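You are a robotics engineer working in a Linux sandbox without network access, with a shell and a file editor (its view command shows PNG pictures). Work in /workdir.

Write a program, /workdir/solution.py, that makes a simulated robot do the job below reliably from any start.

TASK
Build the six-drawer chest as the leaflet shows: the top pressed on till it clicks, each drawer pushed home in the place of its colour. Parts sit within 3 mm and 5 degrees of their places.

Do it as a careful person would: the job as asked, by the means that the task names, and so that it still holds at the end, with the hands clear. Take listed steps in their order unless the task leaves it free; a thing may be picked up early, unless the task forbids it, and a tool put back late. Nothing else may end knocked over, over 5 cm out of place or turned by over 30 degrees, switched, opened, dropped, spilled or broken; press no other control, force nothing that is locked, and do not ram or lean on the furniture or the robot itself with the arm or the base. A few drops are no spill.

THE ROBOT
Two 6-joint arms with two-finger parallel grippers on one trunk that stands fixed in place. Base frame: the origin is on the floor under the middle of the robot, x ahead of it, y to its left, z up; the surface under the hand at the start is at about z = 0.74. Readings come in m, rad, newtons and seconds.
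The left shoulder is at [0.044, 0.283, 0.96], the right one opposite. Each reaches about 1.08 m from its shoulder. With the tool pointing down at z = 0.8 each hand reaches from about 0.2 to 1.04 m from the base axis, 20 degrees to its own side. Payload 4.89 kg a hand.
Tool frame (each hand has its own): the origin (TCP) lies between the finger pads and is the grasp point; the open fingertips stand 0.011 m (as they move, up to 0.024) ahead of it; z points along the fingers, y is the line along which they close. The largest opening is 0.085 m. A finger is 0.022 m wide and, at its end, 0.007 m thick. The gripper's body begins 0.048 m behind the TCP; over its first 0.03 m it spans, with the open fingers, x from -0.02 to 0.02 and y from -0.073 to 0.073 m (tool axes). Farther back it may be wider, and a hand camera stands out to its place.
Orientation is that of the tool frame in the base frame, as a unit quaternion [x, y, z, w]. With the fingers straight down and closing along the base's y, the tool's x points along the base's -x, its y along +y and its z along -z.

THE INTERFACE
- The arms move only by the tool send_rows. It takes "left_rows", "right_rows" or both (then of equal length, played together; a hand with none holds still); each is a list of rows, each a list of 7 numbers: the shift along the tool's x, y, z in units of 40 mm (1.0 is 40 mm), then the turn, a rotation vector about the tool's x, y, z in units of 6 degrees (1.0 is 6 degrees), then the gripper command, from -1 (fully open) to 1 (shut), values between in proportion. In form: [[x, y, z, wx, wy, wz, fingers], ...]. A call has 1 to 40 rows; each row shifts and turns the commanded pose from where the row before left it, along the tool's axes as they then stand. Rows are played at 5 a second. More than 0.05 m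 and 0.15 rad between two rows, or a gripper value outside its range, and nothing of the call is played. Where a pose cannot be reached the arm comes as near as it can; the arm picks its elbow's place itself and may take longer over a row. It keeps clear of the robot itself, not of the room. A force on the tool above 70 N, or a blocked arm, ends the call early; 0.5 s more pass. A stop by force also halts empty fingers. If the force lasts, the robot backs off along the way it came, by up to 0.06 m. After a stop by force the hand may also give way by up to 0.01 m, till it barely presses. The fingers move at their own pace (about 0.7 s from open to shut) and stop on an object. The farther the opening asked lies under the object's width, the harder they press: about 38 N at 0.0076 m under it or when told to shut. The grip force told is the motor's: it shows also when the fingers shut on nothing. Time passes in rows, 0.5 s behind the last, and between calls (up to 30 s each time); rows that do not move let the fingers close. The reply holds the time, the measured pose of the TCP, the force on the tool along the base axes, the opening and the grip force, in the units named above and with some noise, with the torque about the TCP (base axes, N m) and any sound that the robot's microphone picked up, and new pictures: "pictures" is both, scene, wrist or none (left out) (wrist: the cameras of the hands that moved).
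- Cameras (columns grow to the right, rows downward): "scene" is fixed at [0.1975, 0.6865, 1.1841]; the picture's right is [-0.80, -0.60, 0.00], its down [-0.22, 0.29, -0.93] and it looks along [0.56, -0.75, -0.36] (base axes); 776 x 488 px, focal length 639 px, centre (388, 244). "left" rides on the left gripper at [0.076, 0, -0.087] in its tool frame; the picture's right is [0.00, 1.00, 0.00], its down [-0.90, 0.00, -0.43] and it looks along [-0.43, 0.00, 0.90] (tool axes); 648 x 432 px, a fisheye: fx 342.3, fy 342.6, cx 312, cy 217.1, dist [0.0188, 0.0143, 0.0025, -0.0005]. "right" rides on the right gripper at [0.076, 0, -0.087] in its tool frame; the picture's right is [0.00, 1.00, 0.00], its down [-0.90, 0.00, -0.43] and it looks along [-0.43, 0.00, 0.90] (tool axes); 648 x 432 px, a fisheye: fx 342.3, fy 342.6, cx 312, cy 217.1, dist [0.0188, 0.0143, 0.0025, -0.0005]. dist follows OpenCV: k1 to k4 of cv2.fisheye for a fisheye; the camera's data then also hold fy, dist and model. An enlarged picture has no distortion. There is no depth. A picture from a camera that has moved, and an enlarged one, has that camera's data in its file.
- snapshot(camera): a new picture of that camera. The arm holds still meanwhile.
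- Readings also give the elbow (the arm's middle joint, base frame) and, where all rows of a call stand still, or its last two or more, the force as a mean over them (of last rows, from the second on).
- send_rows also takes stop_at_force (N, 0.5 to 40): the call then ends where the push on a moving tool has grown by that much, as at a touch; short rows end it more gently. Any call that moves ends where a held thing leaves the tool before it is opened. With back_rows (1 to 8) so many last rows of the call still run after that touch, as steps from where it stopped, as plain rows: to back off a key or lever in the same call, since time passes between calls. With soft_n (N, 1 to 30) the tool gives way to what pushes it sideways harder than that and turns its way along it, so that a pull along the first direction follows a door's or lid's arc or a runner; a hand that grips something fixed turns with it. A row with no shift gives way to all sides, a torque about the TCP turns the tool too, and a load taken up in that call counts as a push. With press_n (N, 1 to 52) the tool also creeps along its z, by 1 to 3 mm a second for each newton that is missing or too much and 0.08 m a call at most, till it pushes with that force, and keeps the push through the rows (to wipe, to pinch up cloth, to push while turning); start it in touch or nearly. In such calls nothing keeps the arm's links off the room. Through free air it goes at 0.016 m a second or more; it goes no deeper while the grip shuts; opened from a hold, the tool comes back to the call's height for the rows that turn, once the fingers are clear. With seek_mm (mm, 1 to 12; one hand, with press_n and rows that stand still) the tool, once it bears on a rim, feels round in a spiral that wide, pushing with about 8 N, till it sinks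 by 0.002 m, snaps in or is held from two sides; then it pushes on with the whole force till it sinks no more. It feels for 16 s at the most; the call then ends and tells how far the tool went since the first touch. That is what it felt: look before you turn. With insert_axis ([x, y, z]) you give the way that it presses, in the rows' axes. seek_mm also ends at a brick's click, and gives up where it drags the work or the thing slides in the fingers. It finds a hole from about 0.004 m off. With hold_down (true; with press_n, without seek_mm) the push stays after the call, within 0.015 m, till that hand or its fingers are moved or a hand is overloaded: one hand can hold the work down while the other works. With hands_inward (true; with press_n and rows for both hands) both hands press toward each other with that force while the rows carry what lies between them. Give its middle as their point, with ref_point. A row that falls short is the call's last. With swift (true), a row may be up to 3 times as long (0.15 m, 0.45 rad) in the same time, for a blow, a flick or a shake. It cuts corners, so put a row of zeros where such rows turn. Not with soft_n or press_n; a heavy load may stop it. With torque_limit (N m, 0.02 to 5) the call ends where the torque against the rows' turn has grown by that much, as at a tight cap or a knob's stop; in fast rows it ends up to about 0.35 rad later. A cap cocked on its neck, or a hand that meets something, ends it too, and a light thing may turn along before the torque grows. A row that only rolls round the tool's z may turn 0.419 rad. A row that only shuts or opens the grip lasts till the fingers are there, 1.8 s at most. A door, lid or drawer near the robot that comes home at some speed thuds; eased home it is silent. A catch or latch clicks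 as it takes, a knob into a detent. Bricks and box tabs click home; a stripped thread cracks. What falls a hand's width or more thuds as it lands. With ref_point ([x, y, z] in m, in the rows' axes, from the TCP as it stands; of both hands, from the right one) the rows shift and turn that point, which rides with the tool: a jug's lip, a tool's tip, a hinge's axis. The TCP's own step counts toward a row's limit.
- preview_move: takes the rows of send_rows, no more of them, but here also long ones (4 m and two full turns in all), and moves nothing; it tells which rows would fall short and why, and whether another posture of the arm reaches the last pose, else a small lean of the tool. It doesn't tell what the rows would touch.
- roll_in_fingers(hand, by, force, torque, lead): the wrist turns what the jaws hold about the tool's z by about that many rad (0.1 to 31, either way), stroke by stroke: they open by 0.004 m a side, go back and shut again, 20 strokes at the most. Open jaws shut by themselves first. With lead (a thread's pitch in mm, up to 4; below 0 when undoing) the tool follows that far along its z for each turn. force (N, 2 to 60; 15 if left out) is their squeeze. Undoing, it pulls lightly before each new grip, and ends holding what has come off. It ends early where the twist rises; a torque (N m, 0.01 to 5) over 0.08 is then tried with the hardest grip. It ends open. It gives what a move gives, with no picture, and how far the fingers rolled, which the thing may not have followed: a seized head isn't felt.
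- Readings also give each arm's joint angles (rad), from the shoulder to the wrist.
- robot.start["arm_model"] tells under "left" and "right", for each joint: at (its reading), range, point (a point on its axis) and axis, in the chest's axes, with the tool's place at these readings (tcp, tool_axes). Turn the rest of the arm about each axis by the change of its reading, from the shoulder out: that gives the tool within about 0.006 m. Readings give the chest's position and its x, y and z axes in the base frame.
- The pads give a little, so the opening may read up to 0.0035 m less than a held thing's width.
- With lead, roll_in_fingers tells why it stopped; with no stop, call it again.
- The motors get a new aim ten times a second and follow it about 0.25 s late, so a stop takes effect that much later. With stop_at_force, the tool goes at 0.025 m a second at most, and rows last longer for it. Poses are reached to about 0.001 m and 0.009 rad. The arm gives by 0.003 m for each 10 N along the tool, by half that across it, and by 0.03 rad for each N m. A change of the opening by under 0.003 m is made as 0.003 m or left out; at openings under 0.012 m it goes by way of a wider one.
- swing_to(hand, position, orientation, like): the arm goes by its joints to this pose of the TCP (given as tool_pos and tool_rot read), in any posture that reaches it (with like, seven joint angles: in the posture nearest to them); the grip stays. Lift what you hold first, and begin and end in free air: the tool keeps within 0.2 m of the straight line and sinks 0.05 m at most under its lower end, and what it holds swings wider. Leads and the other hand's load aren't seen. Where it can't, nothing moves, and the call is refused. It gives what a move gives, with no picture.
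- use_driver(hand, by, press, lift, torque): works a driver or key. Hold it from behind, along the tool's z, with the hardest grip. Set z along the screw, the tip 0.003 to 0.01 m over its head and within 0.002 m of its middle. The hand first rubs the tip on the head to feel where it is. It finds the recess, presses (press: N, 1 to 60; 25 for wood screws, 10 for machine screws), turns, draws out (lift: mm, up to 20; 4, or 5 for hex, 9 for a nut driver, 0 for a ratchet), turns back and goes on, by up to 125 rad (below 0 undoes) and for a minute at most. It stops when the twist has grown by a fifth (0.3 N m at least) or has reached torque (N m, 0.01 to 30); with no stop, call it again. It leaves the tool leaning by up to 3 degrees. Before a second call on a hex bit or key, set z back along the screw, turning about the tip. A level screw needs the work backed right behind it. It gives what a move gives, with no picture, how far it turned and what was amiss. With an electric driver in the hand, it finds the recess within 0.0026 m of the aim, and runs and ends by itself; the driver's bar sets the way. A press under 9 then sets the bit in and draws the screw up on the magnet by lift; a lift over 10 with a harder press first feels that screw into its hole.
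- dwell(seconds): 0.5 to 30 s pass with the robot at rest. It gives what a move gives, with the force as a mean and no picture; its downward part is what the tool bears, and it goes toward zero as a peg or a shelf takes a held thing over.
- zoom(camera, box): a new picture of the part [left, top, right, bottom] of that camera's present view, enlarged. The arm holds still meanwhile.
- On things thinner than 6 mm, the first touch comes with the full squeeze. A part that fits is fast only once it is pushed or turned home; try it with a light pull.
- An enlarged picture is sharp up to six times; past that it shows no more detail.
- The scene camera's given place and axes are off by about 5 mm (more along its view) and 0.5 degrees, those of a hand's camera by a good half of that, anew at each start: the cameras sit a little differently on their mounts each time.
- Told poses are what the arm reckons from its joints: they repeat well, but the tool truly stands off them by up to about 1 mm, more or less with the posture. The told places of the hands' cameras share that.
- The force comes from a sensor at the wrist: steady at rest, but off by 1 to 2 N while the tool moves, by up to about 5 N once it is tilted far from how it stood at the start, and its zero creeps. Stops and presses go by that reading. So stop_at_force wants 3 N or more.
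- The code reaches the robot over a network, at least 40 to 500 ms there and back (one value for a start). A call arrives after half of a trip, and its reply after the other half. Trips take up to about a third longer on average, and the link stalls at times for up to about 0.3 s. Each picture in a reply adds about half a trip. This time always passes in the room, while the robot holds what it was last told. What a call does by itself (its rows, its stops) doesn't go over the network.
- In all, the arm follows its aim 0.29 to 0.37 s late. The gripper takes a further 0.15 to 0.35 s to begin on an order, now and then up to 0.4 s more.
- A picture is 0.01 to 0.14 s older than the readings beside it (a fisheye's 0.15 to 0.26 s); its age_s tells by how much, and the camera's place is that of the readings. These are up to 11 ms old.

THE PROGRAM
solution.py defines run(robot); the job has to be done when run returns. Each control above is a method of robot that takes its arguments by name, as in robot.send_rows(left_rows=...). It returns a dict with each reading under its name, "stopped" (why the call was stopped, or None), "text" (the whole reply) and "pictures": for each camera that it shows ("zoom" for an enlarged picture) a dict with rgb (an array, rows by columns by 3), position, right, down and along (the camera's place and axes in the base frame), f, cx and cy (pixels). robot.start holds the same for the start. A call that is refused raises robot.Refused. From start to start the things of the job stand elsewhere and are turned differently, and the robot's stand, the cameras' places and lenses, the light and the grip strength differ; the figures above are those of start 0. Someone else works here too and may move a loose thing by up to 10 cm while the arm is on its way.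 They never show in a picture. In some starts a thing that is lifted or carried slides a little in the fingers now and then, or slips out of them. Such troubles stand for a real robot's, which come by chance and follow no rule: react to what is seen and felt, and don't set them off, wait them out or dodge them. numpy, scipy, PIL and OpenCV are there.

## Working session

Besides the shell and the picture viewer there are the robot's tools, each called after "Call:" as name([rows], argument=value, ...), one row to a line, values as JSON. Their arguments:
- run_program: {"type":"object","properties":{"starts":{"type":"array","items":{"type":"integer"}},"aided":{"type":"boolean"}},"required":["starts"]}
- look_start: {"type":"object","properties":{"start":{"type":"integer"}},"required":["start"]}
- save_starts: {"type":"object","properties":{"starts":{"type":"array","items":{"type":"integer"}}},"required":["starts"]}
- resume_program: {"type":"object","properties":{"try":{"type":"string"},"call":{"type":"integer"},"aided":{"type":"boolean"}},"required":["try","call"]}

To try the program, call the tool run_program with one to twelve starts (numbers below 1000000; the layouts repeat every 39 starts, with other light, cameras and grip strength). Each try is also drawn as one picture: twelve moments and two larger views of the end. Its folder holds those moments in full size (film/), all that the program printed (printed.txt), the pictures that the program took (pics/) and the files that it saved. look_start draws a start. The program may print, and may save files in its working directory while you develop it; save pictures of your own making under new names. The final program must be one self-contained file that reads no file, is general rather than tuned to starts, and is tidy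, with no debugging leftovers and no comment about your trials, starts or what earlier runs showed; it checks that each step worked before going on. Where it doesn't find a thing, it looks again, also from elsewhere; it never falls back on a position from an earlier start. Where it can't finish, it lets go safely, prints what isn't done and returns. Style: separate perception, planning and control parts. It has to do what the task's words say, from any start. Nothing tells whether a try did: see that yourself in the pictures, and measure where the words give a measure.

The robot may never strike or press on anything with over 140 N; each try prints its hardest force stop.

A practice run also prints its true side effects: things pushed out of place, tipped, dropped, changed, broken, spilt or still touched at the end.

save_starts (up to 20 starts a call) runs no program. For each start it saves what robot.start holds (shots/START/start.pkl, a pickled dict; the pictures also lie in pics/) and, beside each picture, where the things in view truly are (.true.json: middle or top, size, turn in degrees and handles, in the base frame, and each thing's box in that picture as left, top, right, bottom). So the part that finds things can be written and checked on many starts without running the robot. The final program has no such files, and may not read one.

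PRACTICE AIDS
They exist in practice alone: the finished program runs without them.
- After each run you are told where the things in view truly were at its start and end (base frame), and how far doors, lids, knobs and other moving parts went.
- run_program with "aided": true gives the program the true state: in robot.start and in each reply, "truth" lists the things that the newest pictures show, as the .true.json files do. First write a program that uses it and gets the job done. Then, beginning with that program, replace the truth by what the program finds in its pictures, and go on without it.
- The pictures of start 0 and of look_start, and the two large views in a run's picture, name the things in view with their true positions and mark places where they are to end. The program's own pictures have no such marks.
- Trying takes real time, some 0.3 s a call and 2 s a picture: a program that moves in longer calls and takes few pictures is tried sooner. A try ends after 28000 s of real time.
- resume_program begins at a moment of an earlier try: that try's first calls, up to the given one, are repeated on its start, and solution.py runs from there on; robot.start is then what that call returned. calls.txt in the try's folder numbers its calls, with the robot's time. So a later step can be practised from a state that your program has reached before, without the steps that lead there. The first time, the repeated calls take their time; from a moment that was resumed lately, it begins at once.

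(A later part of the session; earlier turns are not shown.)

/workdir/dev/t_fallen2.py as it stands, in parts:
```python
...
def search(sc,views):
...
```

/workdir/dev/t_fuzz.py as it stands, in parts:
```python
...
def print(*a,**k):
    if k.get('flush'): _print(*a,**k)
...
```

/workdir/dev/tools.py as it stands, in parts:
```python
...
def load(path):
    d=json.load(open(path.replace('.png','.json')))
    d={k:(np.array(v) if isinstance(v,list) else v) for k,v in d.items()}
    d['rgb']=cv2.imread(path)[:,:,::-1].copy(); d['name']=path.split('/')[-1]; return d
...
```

View /tmp/m.png

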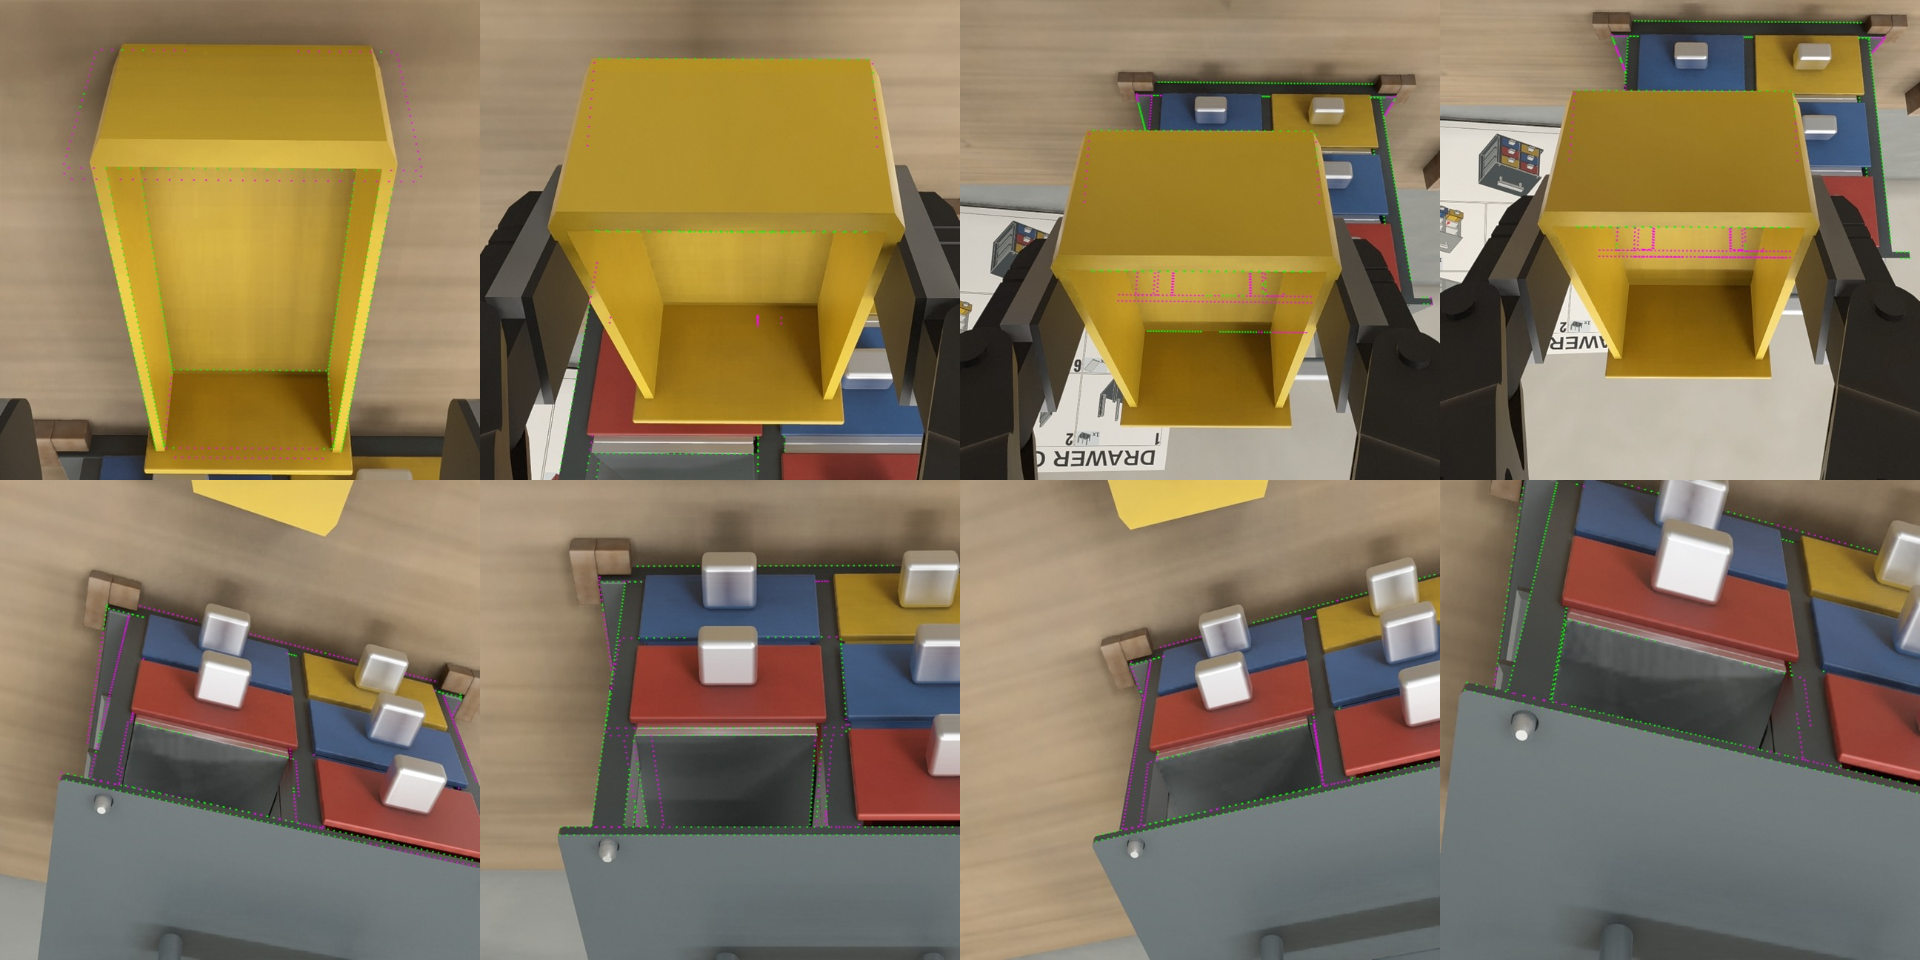

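```bash
cd /workdir; grep -n "candidate.*drawer\|found \[('.*drawer\|TROUBLE\|CHECKPOINT.*survey\|yellow" runs/018_start1/log.txt | cut -c1-420 | head -90
```

```text
9:[ 102] leaflet [['yellow', 'blue'], ['blue', 'red'], ['red', 'yellow']] [1084. -350.  778.]
10:[ 161]   candidate drawer (681.89 -361.62 753.35 | 0.00 -0.00 -0.01) [0.95 0.7  0.69]
11:[ 162]   candidate drawer (851.28 -361.54 753.28 | 0.00 -0.00 0.06) [0.97 0.76 0.76]
12:[ 163]   candidate drawer (733.59 -286.93 753.79 | -0.00 -0.00 179.69) [0.86 0.67 0.67]
13:[ 164]   candidate drawer (720.38 -517.09 753.35 | -0.00 0.00 142.74) [0.95 0.72 0.72]
14:[ 165]   candidate drawer (846.68 -487.88 753.26 | -0.00 -0.00 -6.23) [0.93 0.69 0.69]
15:[ 166]   candidate drawer (851.11 -269.84 753.38 | -0.00 -0.00 0.03) [0.89 0.67 0.67]
16:[ 166] found [('yellow drawer', '(-184.36 -241.93 0.29 | -0.00 0.00 -0.05)'), ('yellow drawer', '(-14.96 -241.95 0.21 | -0.00 0.00 0.02)'), ('blue drawer', '(-132.61 -167.27 0.73 | 0.00 -0.00 179.66)'), ('red drawer', '(-145.96 -397.42 0.29 | 0.00 -0.00 142.70)'), ('blue drawer', '(-19.64 -368.30 0.19 | -0.00 0.00 -6.27)'), ('red drawer', '(-15.07 -150.25 0.31 | -0.00 0.00 -0.01)')]
35:[ 203] CHECKPOINT call 41 t=None surveyed
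177:[ 851] TROUBLE the shelf slipped out of the left hand
179:[ 899]   candidate drawer (681.97 -361.51 753.50 | 0.00 -0.00 0.01) [0.96 0.73 0.73]
180:[ 899]   candidate drawer (851.20 -361.44 753.63 | 0.00 -0.00 0.07) [0.96 0.76 0.76]
181:[ 899]   candidate drawer (733.55 -286.92 753.99 | -0.00 -0.00 179.69) [0.87 0.67 0.67]
182:[ 900]   candidate drawer (720.63 -516.85 753.58 | -0.00 0.00 142.74) [0.95 0.69 0.69]
183:[ 900]   candidate drawer (846.89 -487.60 753.55 | -0.00 -0.00 -6.25) [0.92 0.69 0.7 ]
184:[ 900]   candidate drawer (851.13 -269.73 753.70 | -0.00 -0.00 -0.01) [0.89 0.67 0.67]
185:[ 900] found [('yellow drawer', '(-184.27 -241.82 0.43 | -0.00 0.00 -0.03)'), ('yellow drawer', '(-15.04 -241.85 0.57 | -0.00 0.00 0.04)'), ('blue drawer', '(-132.64 -167.26 0.92 | 0.00 -0.00 179.65)'), ('red drawer', '(-145.71 -397.18 0.51 | 0.00 -0.00 142.70)'), ('blue drawer', '(-19.43 -368.01 0.48 | -0.00 0.00 -6.28)'), ('red drawer', '(-15.06 -150.14 0.63 | -0.00 0.00 -0.04)')]
238:[1009] CHECKPOINT call 262 t=None surveyed again
296:[1355] TROUBLE the shelf slipped out of the left hand
298:[1400]   candidate drawer (682.07 -361.41 753.63 | 0.00 -0.00 -0.01) [0.96 0.7  0.71]
299:[1401]   candidate drawer (851.31 -361.38 753.82 | -0.00 -0.00 0.09) [0.97 0.77 0.77]
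300:[1401]   candidate drawer (733.74 -286.80 753.98 | -0.00 -0.00 179.67) [0.86 0.69 0.65]
301:[1401]   candidate drawer (720.59 -516.82 753.76 | -0.00 0.00 142.74) [0.95 0.75 0.75]
302:[1402]   candidate drawer (846.84 -487.59 753.70 | -0.00 -0.00 -6.23) [0.92 0.69 0.69]
303:[1402]   candidate drawer (851.35 -269.61 753.75 | -0.00 -0.00 -0.03) [0.9  0.69 0.69]
304:[1402] found [('yellow drawer', '(-184.17 -241.72 0.57 | -0.00 0.00 -0.05)'), ('yellow drawer', '(-14.93 -241.79 0.76 | -0.00 0.00 0.06)'), ('blue drawer', '(-132.46 -167.14 0.91 | 0.00 -0.00 179.64)'), ('red drawer', '(-145.75 -397.15 0.69 | 0.00 -0.00 142.70)'), ('blue drawer', '(-19.48 -368.01 0.63 | -0.00 0.00 -6.27)'), ('red drawer', '(-14.84 -150.03 0.68 | -0.00 0.00 -0.06)')]
351:[1528] CHECKPOINT call 392 t=None surveyed again
355:[1558] TROUBLE the shelf slipped out of the left hand
357:[1600]   candidate drawer (682.13 -361.52 753.63 | 0.00 -0.00 -0.01) [0.96 0.72 0.72]
358:[1600]   candidate drawer (851.32 -361.45 753.85 | -0.00 -0.00 0.08) [0.97 0.76 0.76]
359:[1601]   candidate drawer (733.73 -286.85 754.10 | -0.00 -0.00 179.67) [0.87 0.68 0.66]
360:[1601]   candidate drawer (720.65 -516.92 753.72 | -0.00 0.00 142.74) [0.94 0.72 0.72]
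361:[1601]   candidate drawer (846.88 -487.70 753.72 | -0.00 -0.00 -6.23) [0.93 0.69 0.69]
362:[1601]   candidate drawer (851.31 -269.71 753.78 | -0.00 -0.00 -0.01) [0.9  0.69 0.69]
363:[1601] found [('yellow drawer', '(-184.11 -241.83 0.57 | -0.00 0.00 -0.05)'), ('yellow drawer', '(-14.92 -241.86 0.78 | -0.00 0.00 0.04)'), ('blue drawer', '(-132.47 -167.20 1.04 | 0.00 -0.00 179.63)'), ('red drawer', '(-145.69 -397.26 0.66 | 0.00 -0.00 142.71)'), ('blue drawer', '(-19.44 -368.11 0.66 | -0.00 0.00 -6.27)'), ('red drawer', '(-14.88 -150.12 0.72 | -0.00 0.00 -0.05)')]
410:[1713] CHECKPOINT call 436 t=None surveyed again
438:[1929] STEP the bottom left drawer yellow
441:[1940]   still there yellow drawer 1.0 (0.77 -0.23 -0.81 | 0.00 -0.00 -0.03)
443:[1952] TROUBLE the yellow drawer slipped out of the right hand
445:[1995]   candidate drawer (681.95 -361.37 753.54 | 0.00 -0.00 0.01) [0.96 0.73 0.73]
446:[1996]   candidate drawer (948.35 -362.45 753.27 | -0.00 0.00 178.57) [0.67 0.7  0.61]
447:[1996]   candidate drawer (733.50 -286.74 754.08 | -0.00 -0.00 179.68) [0.85 0.67 0.66]
448:[1997]   candidate drawer (720.60 -516.69 753.59 | -0.00 0.00 142.76) [0.94 0.73 0.74]
449:[1997]   candidate drawer (846.81 -487.45 753.57 | -0.00 -0.00 -6.25) [0.93 0.7  0.7 ]
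450:[1997]   candidate drawer (851.02 -269.63 753.80 | -0.00 -0.00 -0.00) [0.89 0.68 0.68]
451:[1997] found [('yellow drawer', '(-185.46 -240.98 0.52 | -0.00 0.00 -0.11)'), ('yellow drawer', '(80.94 -242.61 0.25 | 0.00 -0.00 178.45)'), ('blue drawer', '(-133.76 -166.46 1.06 | -0.00 -0.00 179.56)'), ('red drawer', '(-147.13 -396.38 0.57 | 0.00 -0.00 142.64)'), ('blue drawer', '(-20.86 -367.40 0.54 | -0.00 0.00 -6.37)'), ('red drawer', '(-16.20 -149.60 0.77 | -0.00 0.00 -0.12)')]
452:[1997] CHECKPOINT call 511 t=None surveyed again
455:[2021]   still there yellow drawer 0.96 (0.14 -0.31 -0.63 | 0.00 -0.00 0.02)
457:[2037]   gauge yellow drawer 0.99 moved (0.38 0.05 -0.10 | 0.14 0.06 0.16) frame (866.09 -119.58 753.07 | 0.00 -0.00 0.04)
461:[2049]   gauge yellow drawer 0.99 moved (-0.06 -0.05 0.15 | -0.05 -0.21 0.03) frame (865.96 -120.06 752.73 | 0.00 -0.00 -0.25)
466:[2075]   seat yellow drawer 1.0 (-43.56 0.65 -0.38 | 0.18 -0.51 -0.02) frame (866.22 -119.62 753.02 | -0.00 -0.00 0.11)
469:[2100]   seat yellow drawer 0.98 (-0.07 0.54 -0.25 | 0.07 -0.55 0.42) frame (866.21 -119.84 752.98 | 0.00 -0.00 -0.00)
568:[2490] STEP the top right drawer yellow
573:[2496]   still there yellow drawer 0.86 (8.65 0.50 -0.59 | 0.00 0.00 -0.04)
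575:[2509]   gauge yellow drawer 0.83 moved (-0.16 0.13 0.14 | 0.52 0.12 0.21) frame (866.09 -119.58 753.07 | 0.00 -0.00 0.04)
578:[2530]   gauge yellow drawer 0.78 moved (-1.45 -0.03 0.28 | -0.31 2.90 -0.13) frame (866.09 -119.58 753.07 | 0.00 -0.00 0.04)
582:[2550]   still there yellow drawer 0.71 (-2.11 0.18 -0.41 | 0.00 -0.00 -0.04)
584:[2565]   gauge yellow drawer 0.86 moved (15.65 0.13 -16.11 | 0.05 23.11 -0.34) frame (865.91 -119.61 752.63 | 0.00 -0.00 0.07)
588:[2573]   gauge yellow drawer 0.84 moved (0.02 -0.13 0.20 | -0.08 1.50 0.09) frame (867.60 -119.12 752.65 | 0.00 -0.00 -0.01)
594:[2597]   gauge yellow drawer 0.86 moved (0.96 0.09 0.69 | 0.08 0.42 0.05) frame (866.02 -119.73 751.88 | 0.00 -0.00 0.08)
600:[2617]   gauge yellow drawer 0.86 moved (-0.70 -0.07 0.75 | -0.06 0.63 0.15) frame (865.87 -119.88 750.74 | 0.00 -0.00 -0.33)
606:[2636]   gauge yellow drawer 0.8 moved (-8.72 -0.07 -0.41 | 0.16 -2.43 -0.37) frame (866.20 -119.56 751.61 | 0.00 -0.00 0.08)
612:[2667]   gauge yellow drawer 0.84 moved (8.73 -0.03 -1.88 | -0.09 1.73 0.17) frame (866.63 -119.44 753.10 | 0.00 -0.00 0.12)
618:[2696]   seat yellow drawer 0.58 (2.00 0.33 1.42 | -0.00 0.96 -0.16) frame (865.91 -119.74 752.62 | 0.00 -0.00 0.18)
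620:[2702]   seat yellow drawer 0.6 (-32.94 1.43 1.87 | 1.19 0.62 1.13) frame (866.80 -120.24 751.97 | 0.00 -0.00 0.11)
622:[2708]   seat yellow drawer 0.69 (1.75 -1.59 1.82 | -0.33 0.97 -0.02) frame (866.34 -119.71 752.26 | 0.00 -0.00 0.04)
625:[2713]   seat yellow drawer 1.0 (-0.94 0.31 0.32 | -0.01 0.43 0.23) frame (866.29 -119.64 753.26 | 0.00 -0.00 0.05)
639:[2757]   seat yellow drawer 0.61 (-17.58 -0.06 -0.15 | -0.18 -0.93 -0.24) frame (866.81 -119.75 752.27 | 0.00 -0.00 0.15)
642:[2775]   seat yellow drawer 0.83 (2.07 1.76 1.49 | 0.13 0.79 -0.14) frame (866.43 -120.03 752.38 | 0.00 -0.00 0.20)
```

```bash
cd /workdir; python3 - <<'E'
import re,glob,collections,numpy as np
S=collections.defaultdict(list)
for f in sorted(glob.glob('runs/01[3-8]*/log.txt')):
    run=f.split('/')[1]
    for l in open(f):
        m=re.search(r'\]   (seat|gauge|still there) ([a-z ]+) ([\d.]+)',l)
        if m: S[m[1],m[2].split()[-1]].append((float(m[3]),run))
        m=re.search(r'candidate drawer .*\[(.*)\]',l)
        if m:
            v=list(map(float,m[1].split())); S['cand best','drawer'].append((max(v),run)); S['cand other','drawer'].append((max(v[1:]) if v[0]>=max(v) else v[0],run))
for k,v in sorted(S.items()):
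    v.sort(); a=np.array([x[0] for x in v])
    print(k,len(v),np.percentile(a,[1,5,25,50,95,100]).round(2),[(x,r[2:]) for x,r in v[:14]] if k[0]!='cand other' else v[-6:])
E
```

```text
('cand best', 'drawer') 839 [0.22 0.34 0.82 0.89 0.96 0.98] [(0.08, '8_start8'), (0.16, '8_start13'), (0.17, '8_start13'), (0.18, '8_start13'), (0.19, '4_start3'), (0.2, '8_start13'), (0.21, '8_start13'), (0.22, '4_start3'), (0.22, '4_start3'), (0.23, '4_start3'), (0.23, '4_start3'), (0.23, '8_start13'), (0.24, '4_start3'), (0.24, '4_start3')]
('cand other', 'drawer') 839 [0.2  0.3  0.65 0.69 0.77 0.79] [(0.79, '015_start6'), (0.79, '015_start8'), (0.79, '017_start5'), (0.79, '017_start6'), (0.79, '018_start5'), (0.79, '018_start8')]
('gauge', 'drawer') 314 [0.83 0.9  0.95 0.97 1.   1.  ] [(0.39, '3_start1'), (0.78, '8_start1'), (0.8, '8_start1'), (0.83, '8_start1'), (0.84, '8_start1'), (0.84, '8_start1'), (0.86, '8_start1'), (0.86, '8_start1'), (0.86, '8_start1'), (0.88, '5_start12'), (0.9, '4_start2'), (0.9, '5_start11'), (0.9, '5_start11'), (0.9, '5_start7')]
('gauge', 'sheet') 190 [0.65 0.76 0.84 0.87 0.96 0.98] [(0.36, '4_start5'), (0.53, '4_start5'), (0.67, '4_start5'), (0.67, '6_start4'), (0.71, '6_start2'), (0.72, '6_start3'), (0.72, '6_start3'), (0.73, '6_start2'), (0.74, '6_start2'), (0.76, '6_start2'), (0.77, '6_start11'), (0.77, '6_start3'), (0.78, '4_start5'), (0.78, '5_start3')]
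('gauge', 'shelf') 237 [0.91 0.95 0.98 0.99 1.   1.  ] [(0.9, '5_start7'), (0.91, '4_start2'), (0.91, '5_start3'), (0.92, '4_start2'), (0.92, '8_start1'), (0.93, '8_start8'), (0.93, '8_start8'), (0.94, '4_start2'), (0.94, '5_start3'), (0.94, '5_start8'), (0.94, '8_start1'), (0.94, '8_start14'), (0.95, '4_start0'), (0.95, '5_start6')]
('gauge', 'top') 133 [0.81 0.89 0.93 0.95 0.97 0.98] [(0.78, '6_start1'), (0.8, '5_start6'), (0.84, '6_start1'), (0.87, '6_start3'), (0.88, '5_start13'), (0.88, '7_start6'), (0.89, '5_start12'), (0.89, '6_start3'), (0.89, '8_start13'), (0.9, '6_start9'), (0.91, '5_start6'), (0.91, '6_start1'), (0.91, '6_start2'), (0.91, '6_start2')]
('gauge', 'upright') 449 [0.83 0.86 0.9  0.92 0.96 0.97] [(0.64, '6_start3'), (0.75, '6_start3'), (0.8, '4_start1'), (0.81, '6_start1'), (0.83, '4_start5'), (0.83, '6_start1'), (0.84, '4_start5'), (0.84, '4_start5'), (0.84, '6_start1'), (0.84, '6_start1'), (0.84, '6_start11'), (0.84, '6_start11'), (0.85, '6_start10'), (0.85, '6_start3')]
('seat', 'drawer') 313 [0.6  0.89 0.97 0.99 1.   1.  ] [(0.29, '3_start1'), (0.3, '3_start1'), (0.58, '8_start1'), (0.6, '8_start1'), (0.61, '8_start1'), (0.69, '8_start1'), (0.8, '4_start0'), (0.81, '4_start2'), (0.83, '8_start1'), (0.86, '4_start2'), (0.88, '4_start0'), (0.88, '4_start2'), (0.88, '4_start3'), (0.88, '5_start9')]
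('seat', 'sheet') 28 [0.93 0.94 0.98 0.99 1.   1.  ] [(0.93, '4_start3'), (0.94, '4_start4'), (0.94, '4_start4'), (0.95, '4_start3'), (0.95, '4_start4'), (0.97, '5_start9'), (0.98, '4_start4'), (0.98, '5_start6'), (0.98, '8_start13'), (0.99, '4_start0'), (0.99, '4_start2'), (0.99, '5_start1'), (0.99, '5_start12'), (0.99, '5_start13')]
('seat', 'shelf') 154 [0.86 0.91 0.97 0.99 1.   1.  ] [(0.82, '4_start2'), (0.85, '4_start2'), (0.86, '5_start12'), (0.88, '4_start2'), (0.88, '5_start7'), (0.88, '5_start7'), (0.89, '4_start0'), (0.9, '4_start2'), (0.91, '4_start2'), (0.91, '5_start8'), (0.92, '4_start0'), (0.92, '4_start2'), (0.92, '5_start3'), (0.93, '4_start0')]
('seat', 'top') 68 [0.24 0.5  0.86 0.88 0.96 0.99] [(0.23, '8_start13'), (0.25, '8_start13'), (0.31, '8_start13'), (0.34, '8_start13'), (0.81, '5_start6'), (0.82, '5_start12'), (0.82, '5_start6'), (0.82, '5_start9'), (0.83, '5_start12'), (0.83, '5_start9'), (0.83, '8_start12'), (0.83, '8_start14'), (0.84, '5_start4'), (0.84, '5_start4')]
('seat', 'upright') 79 [0.84 0.88 0.95 0.96 0.98 0.99] [(0.84, '4_start1'), (0.84, '4_start5'), (0.87, '4_start0'), (0.87, '4_start4'), (0.88, '4_start2'), (0.9, '4_start0'), (0.91, '4_start2'), (0.92, '4_start3'), (0.92, '4_start4'), (0.92, '4_start5'), (0.93, '4_start1'), (0.93, '5_start11'), (0.93, '8_start7'), (0.94, '4_start3')]
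('still there', 'drawer') 171 [0.5  0.94 0.96 0.98 1.   1.  ] [(0.1, '5_start13'), (0.14, '5_start8'), (0.66, '7_start0'), (0.71, '8_start1'), (0.86, '8_start1'), (0.91, '5_start6'), (0.93, '5_start11'), (0.94, '4_start0'), (0.94, '4_start0'), (0.94, '4_start3'), (0.94, '5_start11'), (0.94, '5_start13'), (0.94, '5_start3'), (0.94, '5_start4')]
('still there', 'sheet') 76 [0.27 0.53 0.88 0.92 1.   1.  ] [(0.27, '4_start4'), (0.27, '4_start4'), (0.47, '4_start1'), (0.51, '6_start11'), (0.54, '4_start4'), (0.55, '4_start5'), (0.57, '4_start4'), (0.59, '6_start2'), (0.62, '4_start5'), (0.74, '7_start7'), (0.85, '5_start10'), (0.85, '6_start4'), (0.85, '6_start9'), (0.86, '6_start10')]
('still there', 'shelf') 126 [0.41 0.99 0.99 1.   1.   1.  ] [(0.21, '5_start3'), (0.27, '5_start5'), (0.83, '6_start3'), (0.99, '4_start0'), (0.99, '4_start0'), (0.99, '4_start0'), (0.99, '4_start3'), (0.99, '5_start10'), (0.99, '5_start11'), (0.99, '5_start11'), (0.99, '5_start11'), (0.99, '5_start11'), (0.99, '5_start3'), (0.99, '5_start5')]
('still there', 'top') 64 [0.71 0.84 0.88 0.92 0.98 0.98] [(0.6, '6_start4'), (0.77, '7_start5'), (0.82, '7_start16'), (0.84, '8_start8'), (0.85, '4_start3'), (0.86, '5_start3'), (0.86, '6_start3'), (0.86, '6_start3'), (0.86, '6_start4'), (0.86, '6_start4'), (0.87, '5_start10'), (0.87, '6_start10'), (0.87, '6_start2'), (0.87, '6_start3')]
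('still there', 'upright') 199 [0.88 0.9  0.93 0.95 0.97 0.99] [(0.45, '7_start0'), (0.85, '4_start4'), (0.88, '4_start0'), (0.88, '6_start4'), (0.88, '6_start4'), (0.88, '6_start4'), (0.89, '4_start4'), (0.89, '6_start4'), (0.89, '7_start0'), (0.9, '4_start4'), (0.9, '4_start4'), (0.9, '5_start4'), (0.9, '6_start4'), (0.9, '6_start4')]
```

```bash
cd /workdir; cat runs/018_start14/printed.txt | cut -c1-300; grep -n "TROUBLE\|fallen \|chain\|hold out\|leant\|short\|CHECKP" runs/018_start14/log.txt | cut -c1-420 | tail -42
```

```text
the lower right shelf: the shelf slipped out of the left hand
the upper left shelf: the shelf slipped out of the left hand
the upper left shelf: the right arm fell short by 10 mm
the upper left shelf: the left arm has no free way to [683.  64. 964.]
the upper left shelf: the right arm fell short by 12 mm
the upper left shelf: the right arm fell short by 15 mm
the upper left shelf: the right arm fell short by 18 mm
Stopping: the upper left shelf did not go in
On withdrawing: the right arm fell short by 21 mm
LEANT 373 ['the right forearm leant on something, up to 77 N', 'hardest press of base, trunk or arm so far: 76 N', 'stopped in row 14 (right hand): the arm was blocked (forearm on something outside); the commanded pose is now the measured one']
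Not done: the upper left shelf, the upper right shelf, the bottom left drawer, the bottom right drawer, the middle left drawer, the middle right drawer, the top left drawer, the top right drawer
43:[ 263] CHECKPOINT call 49 t=None fetched
64:[ 351] CHECKPOINT call 78 t=None placed
72:[ 373] CHECKPOINT call 87 t=None fetched
84:[ 436] CHECKPOINT call 103 t=None placed
92:[ 457] CHECKPOINT call 112 t=None fetched
104:[ 515] CHECKPOINT call 129 t=None placed
108:[ 516]   chain [('left', '(-45.00 0.00 120.00 | 180.00 45.00 180.00)', 3), ('right', '(33.00 0.00 120.00 | 180.00 50.00 -0.00)', 3)]
113:[ 540]   hold out [('left', '(-44.50 0.15 120.07 | -179.90 44.94 179.80)', 3), ('right', '(33.00 0.00 120.00 | 180.00 50.00 -0.00)', 3)] (656.31 -2.71 850.86 | 0.13 -1.89 -89.86)
117:[ 561]   hold out [('left', '(-45.25 0.11 119.90 | -179.81 44.89 179.96)', 3), ('right', '(33.00 0.00 120.00 | 180.00 50.00 -0.00)', 3)] (656.67 -2.68 850.24 | 0.12 -1.87 -89.88)
118:[ 588] CHECKPOINT call 152 t=345.7 fetched
139:[ 705] CHECKPOINT call 186 t=None placed
148:[ 729] CHECKPOINT call 195 t=None fetched
164:[ 800] CHECKPOINT call 217 t=None placed
173:[ 825] CHECKPOINT call 226 t=None fetched
184:[ 878] CHECKPOINT call 244 t=None placed
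191:[ 894] TROUBLE the shelf slipped out of the left hand
192:[ 897] CHECKPOINT call 252 t=553.1 stood down
207:[ 945] CHECKPOINT call 263 t=None surveyed again
215:[ 976] CHECKPOINT call 271 t=None fetched
226:[1033] CHECKPOINT call 290 t=None placed
235:[1053] CHECKPOINT call 298 t=None fetched
237:[1057] TROUBLE the shelf slipped out of the left hand
238:[1061] CHECKPOINT call 301 t=666.4 stood down
294:[1220] fallen shelf 0.94 (-202.74 238.85 10.13 | -13.00 2.55 5.33) 6
295:[1220] CHECKPOINT call 337 t=None surveyed again
297:[1228]   chain [('left', '(14.00 0.00 20.65 | 180.00 -45.00 180.00)', np.float64(55.2)), ('right', '(100.00 0.00 1.85 | 0.00 -45.00 0.00)', np.float64(55.2)), ('left', '(5.00 0.00 14.50 | 180.00 35.00 180.00)', 55.2)]
301:[1262]   hold out [('left', '(14.41 0.22 22.93 | 179.68 -46.39 -179.96)', np.float64(55.2)), ('right', '(100.00 0.00 1.85 | 0.00 -45.00 0.00)', np.float64(55.2)), ('left', '(5.00 0.00 14.50 | 180.00 35.00 180.00)', 55.2)] (648.91 14.84 878.51 | -0.89 -70.19 -64.29)
305:[1281]   hold out [('left', '(13.70 0.14 21.39 | 179.86 -44.65 179.93)', np.float64(55.2)), ('right', '(100.00 0.00 1.85 | 0.00 -45.00 0.00)', np.float64(55.2)), ('left', '(5.00 0.00 14.50 | 180.00 35.00 180.00)', 55.2)] (648.70 15.49 878.55 | -0.62 -69.48 -64.50)
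306:[1312]   hold out [('right', '(100.73 -0.00 0.70 | -0.00 -45.04 0.00)', np.float64(55.2)), ('left', '(5.00 0.00 14.50 | 180.00 35.00 180.00)', 55.2)] (655.85 46.08 949.30 | -37.43 -33.80 -91.94)
307:[1320]     #360 t=837 right [656.8 -32.2 997.3] err [ 3.3  5.1 -8.5] [  3.5 -16.2 -12.6] F [-0.5  1.4  0.8] T [-0.08, 0.14, -0.04] gap 54.7 | right hand out of reach, approached as far as the arm can: row 21 (row 21: joint 6 at its end (1 is at the shoulder); short by 0.001 m and 0.052 rad)
308:[1320] TROUBLE the right arm fell short by 10 mm
309:[1320]   hold out [('right', '(100.73 -0.00 0.70 | -0.00 -45.04 0.00)', np.float64(55.2)), ('left', '(5.00 0.00 14.50 | 180.00 35.00 180.00)', 55.2)] (655.85 46.08 949.30 | -37.43 -33.80 -91.94)
313:[1336]   hold out [('right', '(100.53 0.45 0.83 | 0.08 -44.97 0.01)', np.float64(55.2)), ('left', '(5.00 0.00 14.50 | 180.00 35.00 180.00)', 55.2)] (656.37 45.92 948.70 | -36.94 -34.05 -92.28)
314:[1341] TROUBLE the left arm has no free way to [683.  64. 964.]
315:[1341]   hold out [('right', '(100.53 0.45 0.83 | 0.08 -44.97 0.01)', np.float64(55.2)), ('left', '(5.00 0.00 14.50 | 180.00 35.00 180.00)', 55.2)] (656.37 45.92 948.70 | -36.94 -34.05 -92.28)
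316:[1345] TROUBLE the right arm fell short by 12 mm
317:[1345]   hold out [('right', '(100.53 0.45 0.83 | 0.08 -44.97 0.01)', np.float64(55.2)), ('left', '(5.00 0.00 14.50 | 180.00 35.00 180.00)', 55.2)] (656.37 45.92 948.70 | -36.94 -34.05 -92.28)
318:[1348] TROUBLE the right arm fell short by 15 mm
319:[1348]   hold out [('right', '(100.53 0.45 0.83 | 0.08 -44.97 0.01)', np.float64(55.2)), ('left', '(5.00 0.00 14.50 | 180.00 35.00 180.00)', 55.2)] (656.37 45.92 948.70 | -36.94 -34.05 -92.28)
320:[1352] TROUBLE the right arm fell short by 18 mm
321:[1352]   hold out [('right', '(100.53 0.45 0.83 | 0.08 -44.97 0.01)', np.float64(55.2)), ('left', '(5.00 0.00 14.50 | 180.00 35.00 180.00)', 55.2)] (656.37 45.92 948.70 | -36.94 -34.05 -92.28)
322:[1374]     #373 t=875 right [649.2 -57.7 865.5] err [0. 0. 0.] [0. 0. 0.] F [-1.1  1.4  0.8] T [-0.05, 0.11, -0.12] gap 54.7 | the right forearm leant on something, up to 77 N / hardest press of base, trunk or arm so far: 76 N / stopped in row 14 (right hand): the arm was blocked (forearm on something outside); the commanded pose is now the measured one
```

```bash
cd /workdir; cat runs/018_start12/printed.txt | cut -c1-300; grep -n "TROUBLE\|fallen \|chain\|hold out\|leant\|short\|CHECKP" runs/018_start12/log.txt | cut -c1-420 | tail -22; cat dev/t_fuzz.py; cat dev/fake.py
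```

```text
the lower left shelf: the shelf slipped out of the left hand
the upper right shelf: no hand can take the part where it lies and bring it to its place
the upper right shelf: no hand can take the part where it lies and bring it to its place
the upper right shelf: no hand can take the part where it lies and bring it to its place
the upper right shelf: no hand can take the part where it lies and bring it to its place
the upper right shelf: no hand can take the part where it lies and bring it to its place
the upper right shelf: no hand can take the part where it lies and bring it to its place
Stopping: the upper right shelf did not go in
Not done: the upper right shelf, the bottom left drawer, the bottom right drawer, the middle left drawer, the middle right drawer, the top left drawer, the top right drawer
229:[ 983] CHECKPOINT call 248 t=None fetched
240:[1036] CHECKPOINT call 266 t=None placed
249:[1070] CHECKPOINT call 274 t=None fetched
260:[1131] CHECKPOINT call 292 t=None placed
269:[1171] CHECKPOINT call 300 t=None fetched
280:[1234] CHECKPOINT call 319 t=None placed
284:[1244] TROUBLE no hand can take the part where it lies and bring it to its place
285:[1255] CHECKPOINT call 320 t=801.9 stood down
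296:[1296] CHECKPOINT call 331 t=None surveyed again
299:[1306] TROUBLE no hand can take the part where it lies and bring it to its place
300:[1324] CHECKPOINT call 332 t=846.6 stood down
311:[1366] CHECKPOINT call 343 t=None surveyed again
314:[1375] TROUBLE no hand can take the part where it lies and bring it to its place
315:[1393] CHECKPOINT call 344 t=891.1 stood down
326:[1437] CHECKPOINT call 355 t=None surveyed again
329:[1446] TROUBLE no hand can take the part where it lies and bring it to its place
330:[1465] CHECKPOINT call 356 t=935.5 stood down
341:[1506] CHECKPOINT call 367 t=None surveyed again
344:[1515] TROUBLE no hand can take the part where it lies and bring it to its place
345:[1535] CHECKPOINT call 368 t=979.2 stood down
356:[1576] CHECKPOINT call 379 t=None surveyed again
359:[1586] TROUBLE no hand can take the part where it lies and bring it to its place
"""dry runs of one step whose part lies fallen at random: t_fuzz.py first last [shape]"""
NO_MAIN=1
exec(open('/workdir/dev/t_plan.py').read())
def scene_for(seed, only=None):
    rng=np.random.default_rng(seed); start=int(rng.integers(20)); r=FakeRobot(start); b=Builder(r); sc=true_scene(start)
    if sc.frame is None: sc.frame=Body(FRAME,pose(np.mean([p.pose[:3,3] for p in sc.parts if p.shape is UPRIGHT],0)-(34,222,0)))
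    sc.colours=[['yellow','blue'],['blue','red'],['red','yellow']]; sc.surveyed=True; sc.datum=sc.frame.pose
    sc.leaflet=LEAFLET.at(sc.frame.pose@shift(205,-220,24)); sc.note_homes(); b.cell.scene=b.scene=b.handler.scene=sc
    steps=leaflet_steps(sc.colours); i=int(rng.choice([k for k,s in enumerate(steps) if only is None or s.shape.name.startswith(only)]))
    def nearest(step): return min((p for p in sc.loose() if step.suits(p)),key=lambda p:np.linalg.norm(offset(sc.frame.pose,p.pose)[0]))
    for s in steps[:i]: p=nearest(s); p.seat=s.seat
    sc.move_frame(sc.frame.pose); step=steps[i]; part=nearest(step); O=sc.obstacles(part)
    flat={UPRIGHT:[turn(x=90),turn(x=-90)],BACK:[turn(x=90)],TOP:[turn(),turn(x=180)@turn(y=30),turn(x=180)@turn(y=-30)],SHELF:[turn(y=2.5),turn(x=180)],
          DRAWER:[turn(x=90),turn(x=-90),turn(x=180)@turn(y=-3),turn()]}[part.shape]
    R=flat[rng.integers(len(flat))]; lean=rng.random()<0.4
    if lean: a=rng.uniform(0,2*np.pi); m=rng.uniform(10,70); R=turn(m*np.cos(a),m*np.sin(a))@R
    R=turn(z=rng.uniform(-180,180) if part.shape in (UPRIGHT,BACK) or rng.random()<0.4 else rng.normal(0,25))@R
    w=rng.uniform(0,1); mid=(1-w)*part.centre+w*transform(sc.frame.pose@(step.seat if part.shape not in (SHELF,DRAWER) else step.seat@shift(-134)),part.shape.centre)
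    xy=mid[:2]+rng.normal(0,(70 if part.shape is UPRIGHT else 25,30))+((70,0) if part.shape is UPRIGHT else 0)
    for z in np.arange(1100,700,-1.0):
        P=shift(*xy,z)@R@pose(-part.shape.centre)
        if part.shape.hull.at(P).clearance(O,5)<0.5: break
    part.pose=P
    return b,step,part,start
def trial(seed,only=None):
    global NOTE
    NOTE=[]; LOG.clear(); t=time.time(); b,step,part,start=scene_for(seed,only); sc=b.scene
    if len(sc.parts)<15: return
    info=f"{seed} s{start} {step.title} {describe(inverse(sc.frame.pose)@part.pose@pose(part.shape.centre))}".replace('.00','')
    info=re.sub(r'(\d)\.\d\d',r'\1',info)
    try:
        b.carry_out(step); res='ok' if part.seat is not None else 'OTHER'
    except Trouble as e: res='FAIL '+str(e)
    print(info,res,NOTE,round(time.time()-t),flush=True)
import re,io
_print=print
def print(*a,**k):
    if k.get('flush'): _print(*a,**k)
if __name__=='__main__' and 'NO_FUZZ' not in globals():
    for seed in range(int(sys.argv[1]),int(sys.argv[2])): trial(seed,sys.argv[3] if len(sys.argv)>3 else None)
"""a kinematic stand-in for the robot, for checking plans offline"""
exec(open('/workdir/dev/lib.py').read())
class FakeRobot:
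    class Refused(Exception): pass
    def __init__(s, start):
        s.start=pickle.load(open(f'/workdir/shots/{start}/start.pkl','rb')); s.n=0; s.t=0; s.last=s.start
        s.T={h:pose(1000*np.array(s.start[h+'_tool_pos']),Rotation.from_quat(s.start[h+'_tool_rot']).as_matrix()) for h in('left','right')}; s.g={'left':-1,'right':-1}
    def snapshot(s,camera): return s.start
    def send_rows(s,pictures=None,**k):
        s.n+=1
        for h in s.T:
            for r in k.get(h+'_rows',[]):
                assert np.linalg.norm(r[:3])*40<=50 and np.linalg.norm(r[3:6])*6<=8.59, r
                s.T[h]=s.T[h]@pose(np.array(r[:3])*40)@turn(*np.array(r[3:6])*6); s.g[h]=r[6]; s.t+=.2
        s.t+=.7; o=dict(stopped=None,text='time:',time=s.t)
        for h,T in s.T.items(): o.update({h+'_tool_pos':T[:3,3]/1000,h+'_tool_rot':Rotation.from_matrix(T[:3,:3]).as_quat(),h+'_ft_force':[0,0,0],h+'_ft_torque':[0,0,0],h+'_finger_gap':.0426*(1-s.g[h])})
        return o
def true_scene(start):
    th={}
    for t in json.load(open(f'/workdir/shots/{start}/pics/000_scene.true.json'))['things']: th[tuple(t['centre'])]=t
    for c in('left','right'):
        for t in json.load(open(f'/workdir/shots/{start}/pics/000_{c}.true.json'))['things']: th[tuple(t['centre'])]=t
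    sc=Scene()
    for t in th.values():
        n=t['name']; x,y,_=np.array(t['centre'])*1000; yaw=t['yaw']
        T=shift(x,y,752)@turn(z=yaw+90)
        if 'frame' in n: sc.frame=Body(FRAME,T)
        elif 'upright' in n: sc.parts.append(Body(UPRIGHT,T))
        elif 'back' in n: sc.parts.append(Body(BACK,T@turn(z=-90)))
        elif 'shelf' in n: sc.parts.append(Body(SHELF,T@shift(-57,0,12)))
        elif 'top' in n: sc.parts.append(Body(TOP,T))
        elif 'drawer' in n: sc.parts.append(Body(DRAWER,T@shift(-47,0,0),n.split()[1]))
    return sc
```

```bash
cd /workdir; python3 - <<'E'
import pickle,numpy as np
np.set_printoptions(precision=3,suppress=True,linewidth=150)
s=pickle.load(open('shots/14/start.pkl','rb'))
for h in('left','right'):
    m=s['arm_model'][h]
    for k,v in m.items(): print(h,k,np.array(v).tolist())
print(s['text'][-900:])
E
cat dev/kin.py; cat dev/t_plan.py; sed -n 350,376p runs/018_start14/calls.txt
```

```text
left at [0.04032, 0.21136, 0.0, 1.6352, 1.84743, 1.57045, 0.04049]
left range [[-2.96706, 2.96706], [-1.65806, 1.95477], [0.0, 0.0], [0.03491, 2.86234], [-1.15192, 4.76475], [-2.96706, 2.96706], [-3.05433, 3.05433]]
left point [[0.06, 0.42, 0.0], [0.0544, 0.2821, 0.0], [0.0544, 0.2821, 0.0], [0.1488, 0.4094, 0.4155], [0.5257, 0.3942, 0.3088], [0.5206, 0.2673, 0.3088], [0.6206, 0.2633, 0.2089]]
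left axis [[0.0, 0.0, -1.0], [0.0403, 0.9992, 0.0], [0.0, 0.0, 0.0], [0.0403, 0.9992, 0.0], [-0.0403, -0.9992, 0.0], [0.9992, -0.0403, 0.0008], [-0.0007, 0.0004, 1.0]]
left slides [False, False, False, False, False, False, False]
left tcp [0.6207, 0.2632, 0.0668]
left tool_axes [[-1.0, -0.0003, -0.0007], [-0.0003, 1.0, -0.0004], [0.0007, -0.0004, -1.0]]
right at [-0.01501, 0.08884, 0.0, 1.71967, 1.80659, 1.5708, -0.01396]
right range [[-2.96706, 2.96706], [-1.65806, 1.95477], [0.0, 0.0], [0.03491, 2.86234], [-1.15192, 4.76475], [-2.96706, 2.96706], [-3.05433, 3.05433]]
right point [[0.06, -0.42, 0.0], [0.0621, -0.282, 0.0], [0.0621, -0.282, 0.0], [0.0978, -0.4136, 0.4233], [0.4787, -0.4193, 0.331], [0.4806, -0.2923, 0.331], [0.5804, -0.2938, 0.2308]]
right axis [[0.0, 0.0, 1.0], [0.015, 0.9999, 0.0], [0.0, 0.0, 0.0], [0.015, 0.9999, 0.0], [-0.015, -0.9999, 0.0], [-0.9999, 0.015, 0.0019], [-0.0019, 0.0, -1.0]]
right slides [False, False, False, False, False, False, False]
right tcp [0.5802, -0.2938, 0.0888]
right tool_axes [[-1.0, 0.0011, 0.0019], [0.0011, 1.0, 0.0], [-0.0019, 0.0, -1.0]]
time: 0.0
left_tool_pos: [0.6208, 0.2632, 1.0268]
left_tool_rot: [0.0, 1.0, 0.0, 0.0]
left_ft_force: [0.0, 0.0, 0.0]
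left_ft_torque: [0.0, 0.0, 0.0]
left_finger_gap: 0.0852
left_finger_force: 0.0
left_joint angles: [0.04, 0.211, 0.0, 1.635, 1.847, 1.571, 0.04]
left_elbow: [0.1489, 0.4089, 1.376]
right_tool_pos: [0.58, -0.2939, 1.0489]
right_tool_rot: [0.001, 1.0, 0.0, -0.001]
right_ft_force: [0.0, 0.0, 0.0]
right_ft_torque: [0.0, 0.0, 0.0]
right_finger_gap: 0.0852
right_finger_force: 0.1
right_joint angles: [-0.016, 0.089, 0.0, 1.719, 1.806, 1.571, -0.014]
right_elbow: [0.0981, -0.414, 1.3828]
chest position: [-0.0001, -0.0001, 0.9599]
chest axes: [[1.0, -0.0002, 0.0], [0.0002, 1.0, 0.0], [0.0, 0.0, 1.0]]
import numpy as np, pickle
from scipy.spatial.transform import Rotation as Rot
st=pickle.load(open('/workdir/shots/0/start.pkl','rb'))
print([k for k in st])
for s in (0,1,5):
    m=pickle.load(open(f'/workdir/shots/{s}/start.pkl','rb'))['arm_model']['left']
    P=np.array(m['point']);A=np.array(m['axis'])
    n=A[1]
    def inpl(v): return v-n*(v@n)
    print(np.linalg.norm(inpl(P[3]-P[1])),np.linalg.norm(inpl(P[4]-P[3])),(P[5]-P[0])@n,np.linalg.norm(P[6]-P[5]),np.linalg.norm(m['tcp']-P[6]),(m['tcp']-P[5])@np.array(m['tool_axes'])[2])
"""dry run of the build on true scenes, with a kinematic robot and no pictures"""
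exec(open('/workdir/dev/fake.py').read())
import traceback
def debug_reply(*a): pass
def debug_draw(*a): pass
def checkpoint(*a): pass
LOG=[]; STOP_AT_TROUBLE=True
def debug_print(*a): LOG.append(' '.join(map(str,a)))
Handler.still_there=lambda s,a,p: True
Handler.measure=lambda s,*a,**k: True
def so(s,arm,part,step):
    out=0 if part.shape is BACK else float(offset(s.at(step.seat),part.pose)[0]@step.outward)
    s.cell.go_to_view(arm,part.centre+np.array((-45,0,0))*np.abs(step.outward[0]),260,-20*arm.side,20)
    part.seat=step.seat@pose(out*step.outward*(out>2)); s.scene.move_frame(s.scene.frame.pose); return out
Builder.standing_out=so
Arm.press=lambda s,*a,**k: setattr(s,"clicks",s.clicks+1)
def grasp(self,part,grip):
    self.command=1-2*grip.width/FULL_OPENING; self.set_opening(grip.width); self.grip=grip; self.taken_from=part.pose; self.hold(part); return True
Arm.grasp=grasp
_md=Handler.move_drawer
def md(s,*a):
    p=_md(s,*a); NOTE.append(p and 'moved(%.0f,%.0f)'%tuple((p.centre-s.scene.frame.pose[:3,3])[:2])); return p
Handler.move_drawer=md
_ho=Handler.hand_over
def ho(s,g,goals):
    NOTE.append('%s>'%g.hand[0]); return _ho(s,g,goals)
Handler.hand_over=ho
_dt=detour
def detour(*a,**k):
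    r=_dt(*a,**k); NOTE.append('detour%s'%(r and len(r))); return r
def dry(start, change=None):
    global NOTE
    t=time.time(); r=FakeRobot(start); b=Builder(r); cell=b.cell; sc=true_scene(start); NOTE=[]
    if sc.frame is None: sc.frame=Body(FRAME,pose(np.mean([p.pose[:3,3] for p in sc.parts if p.shape is UPRIGHT],0)-(34,222,0)))
    sc.colours=[['yellow','blue'],['blue','red'],['red','yellow']]; sc.surveyed=True; sc.datum=sc.frame.pose
    sc.leaflet=LEAFLET.at(sc.frame.pose@shift(176,-220,24)); sc.note_homes()
    if change: change(sc)
    cell.scene=b.scene=b.handler.scene=sc
    try:
        for step in leaflet_steps(sc.colours):
            LOG.clear(); b.carry_out(step)
        b.inspect(leaflet_steps(sc.colours)); b.stand_down()
        print(start,len(sc.parts),'ok',round(r.t),'s',round(time.time()-t),NOTE,flush=True); return True
    except Trouble as e:
        print(start,len(sc.parts),'FAIL',step.title,e,NOTE,[l for l in LOG if 'ease' in l][:3],flush=True)
if __name__=='__main__' and 'NO_MAIN' not in globals():
    for start in map(int,sys.argv[1:] or range(20)): dry(start)
350 807.5 s zoom
351 810.2 s send_rows
352 811.3 s send_rows
353 817.3 s send_rows
354 818.8 s send_rows
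355 822.4 s send_rows
356 824.6 s send_rows
357 826.1 s send_rows
358 828.1 s send_rows
359 831.9 s send_rows
360 837.2 s send_rows
361 840.3 s send_rows
362 841.4 s send_rows
363 845.0 s send_rows
364 845.2 s zoom
365 845.5 s zoom
366 848.8 s send_rows
367 849.9 s send_rows
368 852.8 s send_rows
369 855.6 s send_rows
370 858.6 s send_rows
371 861.4 s send_rows
372 870.3 s send_rows
373 874.6 s send_rows
374 875.9 s send_rows
375 878.0 s send_rows
376 881.5 s send_rows
```

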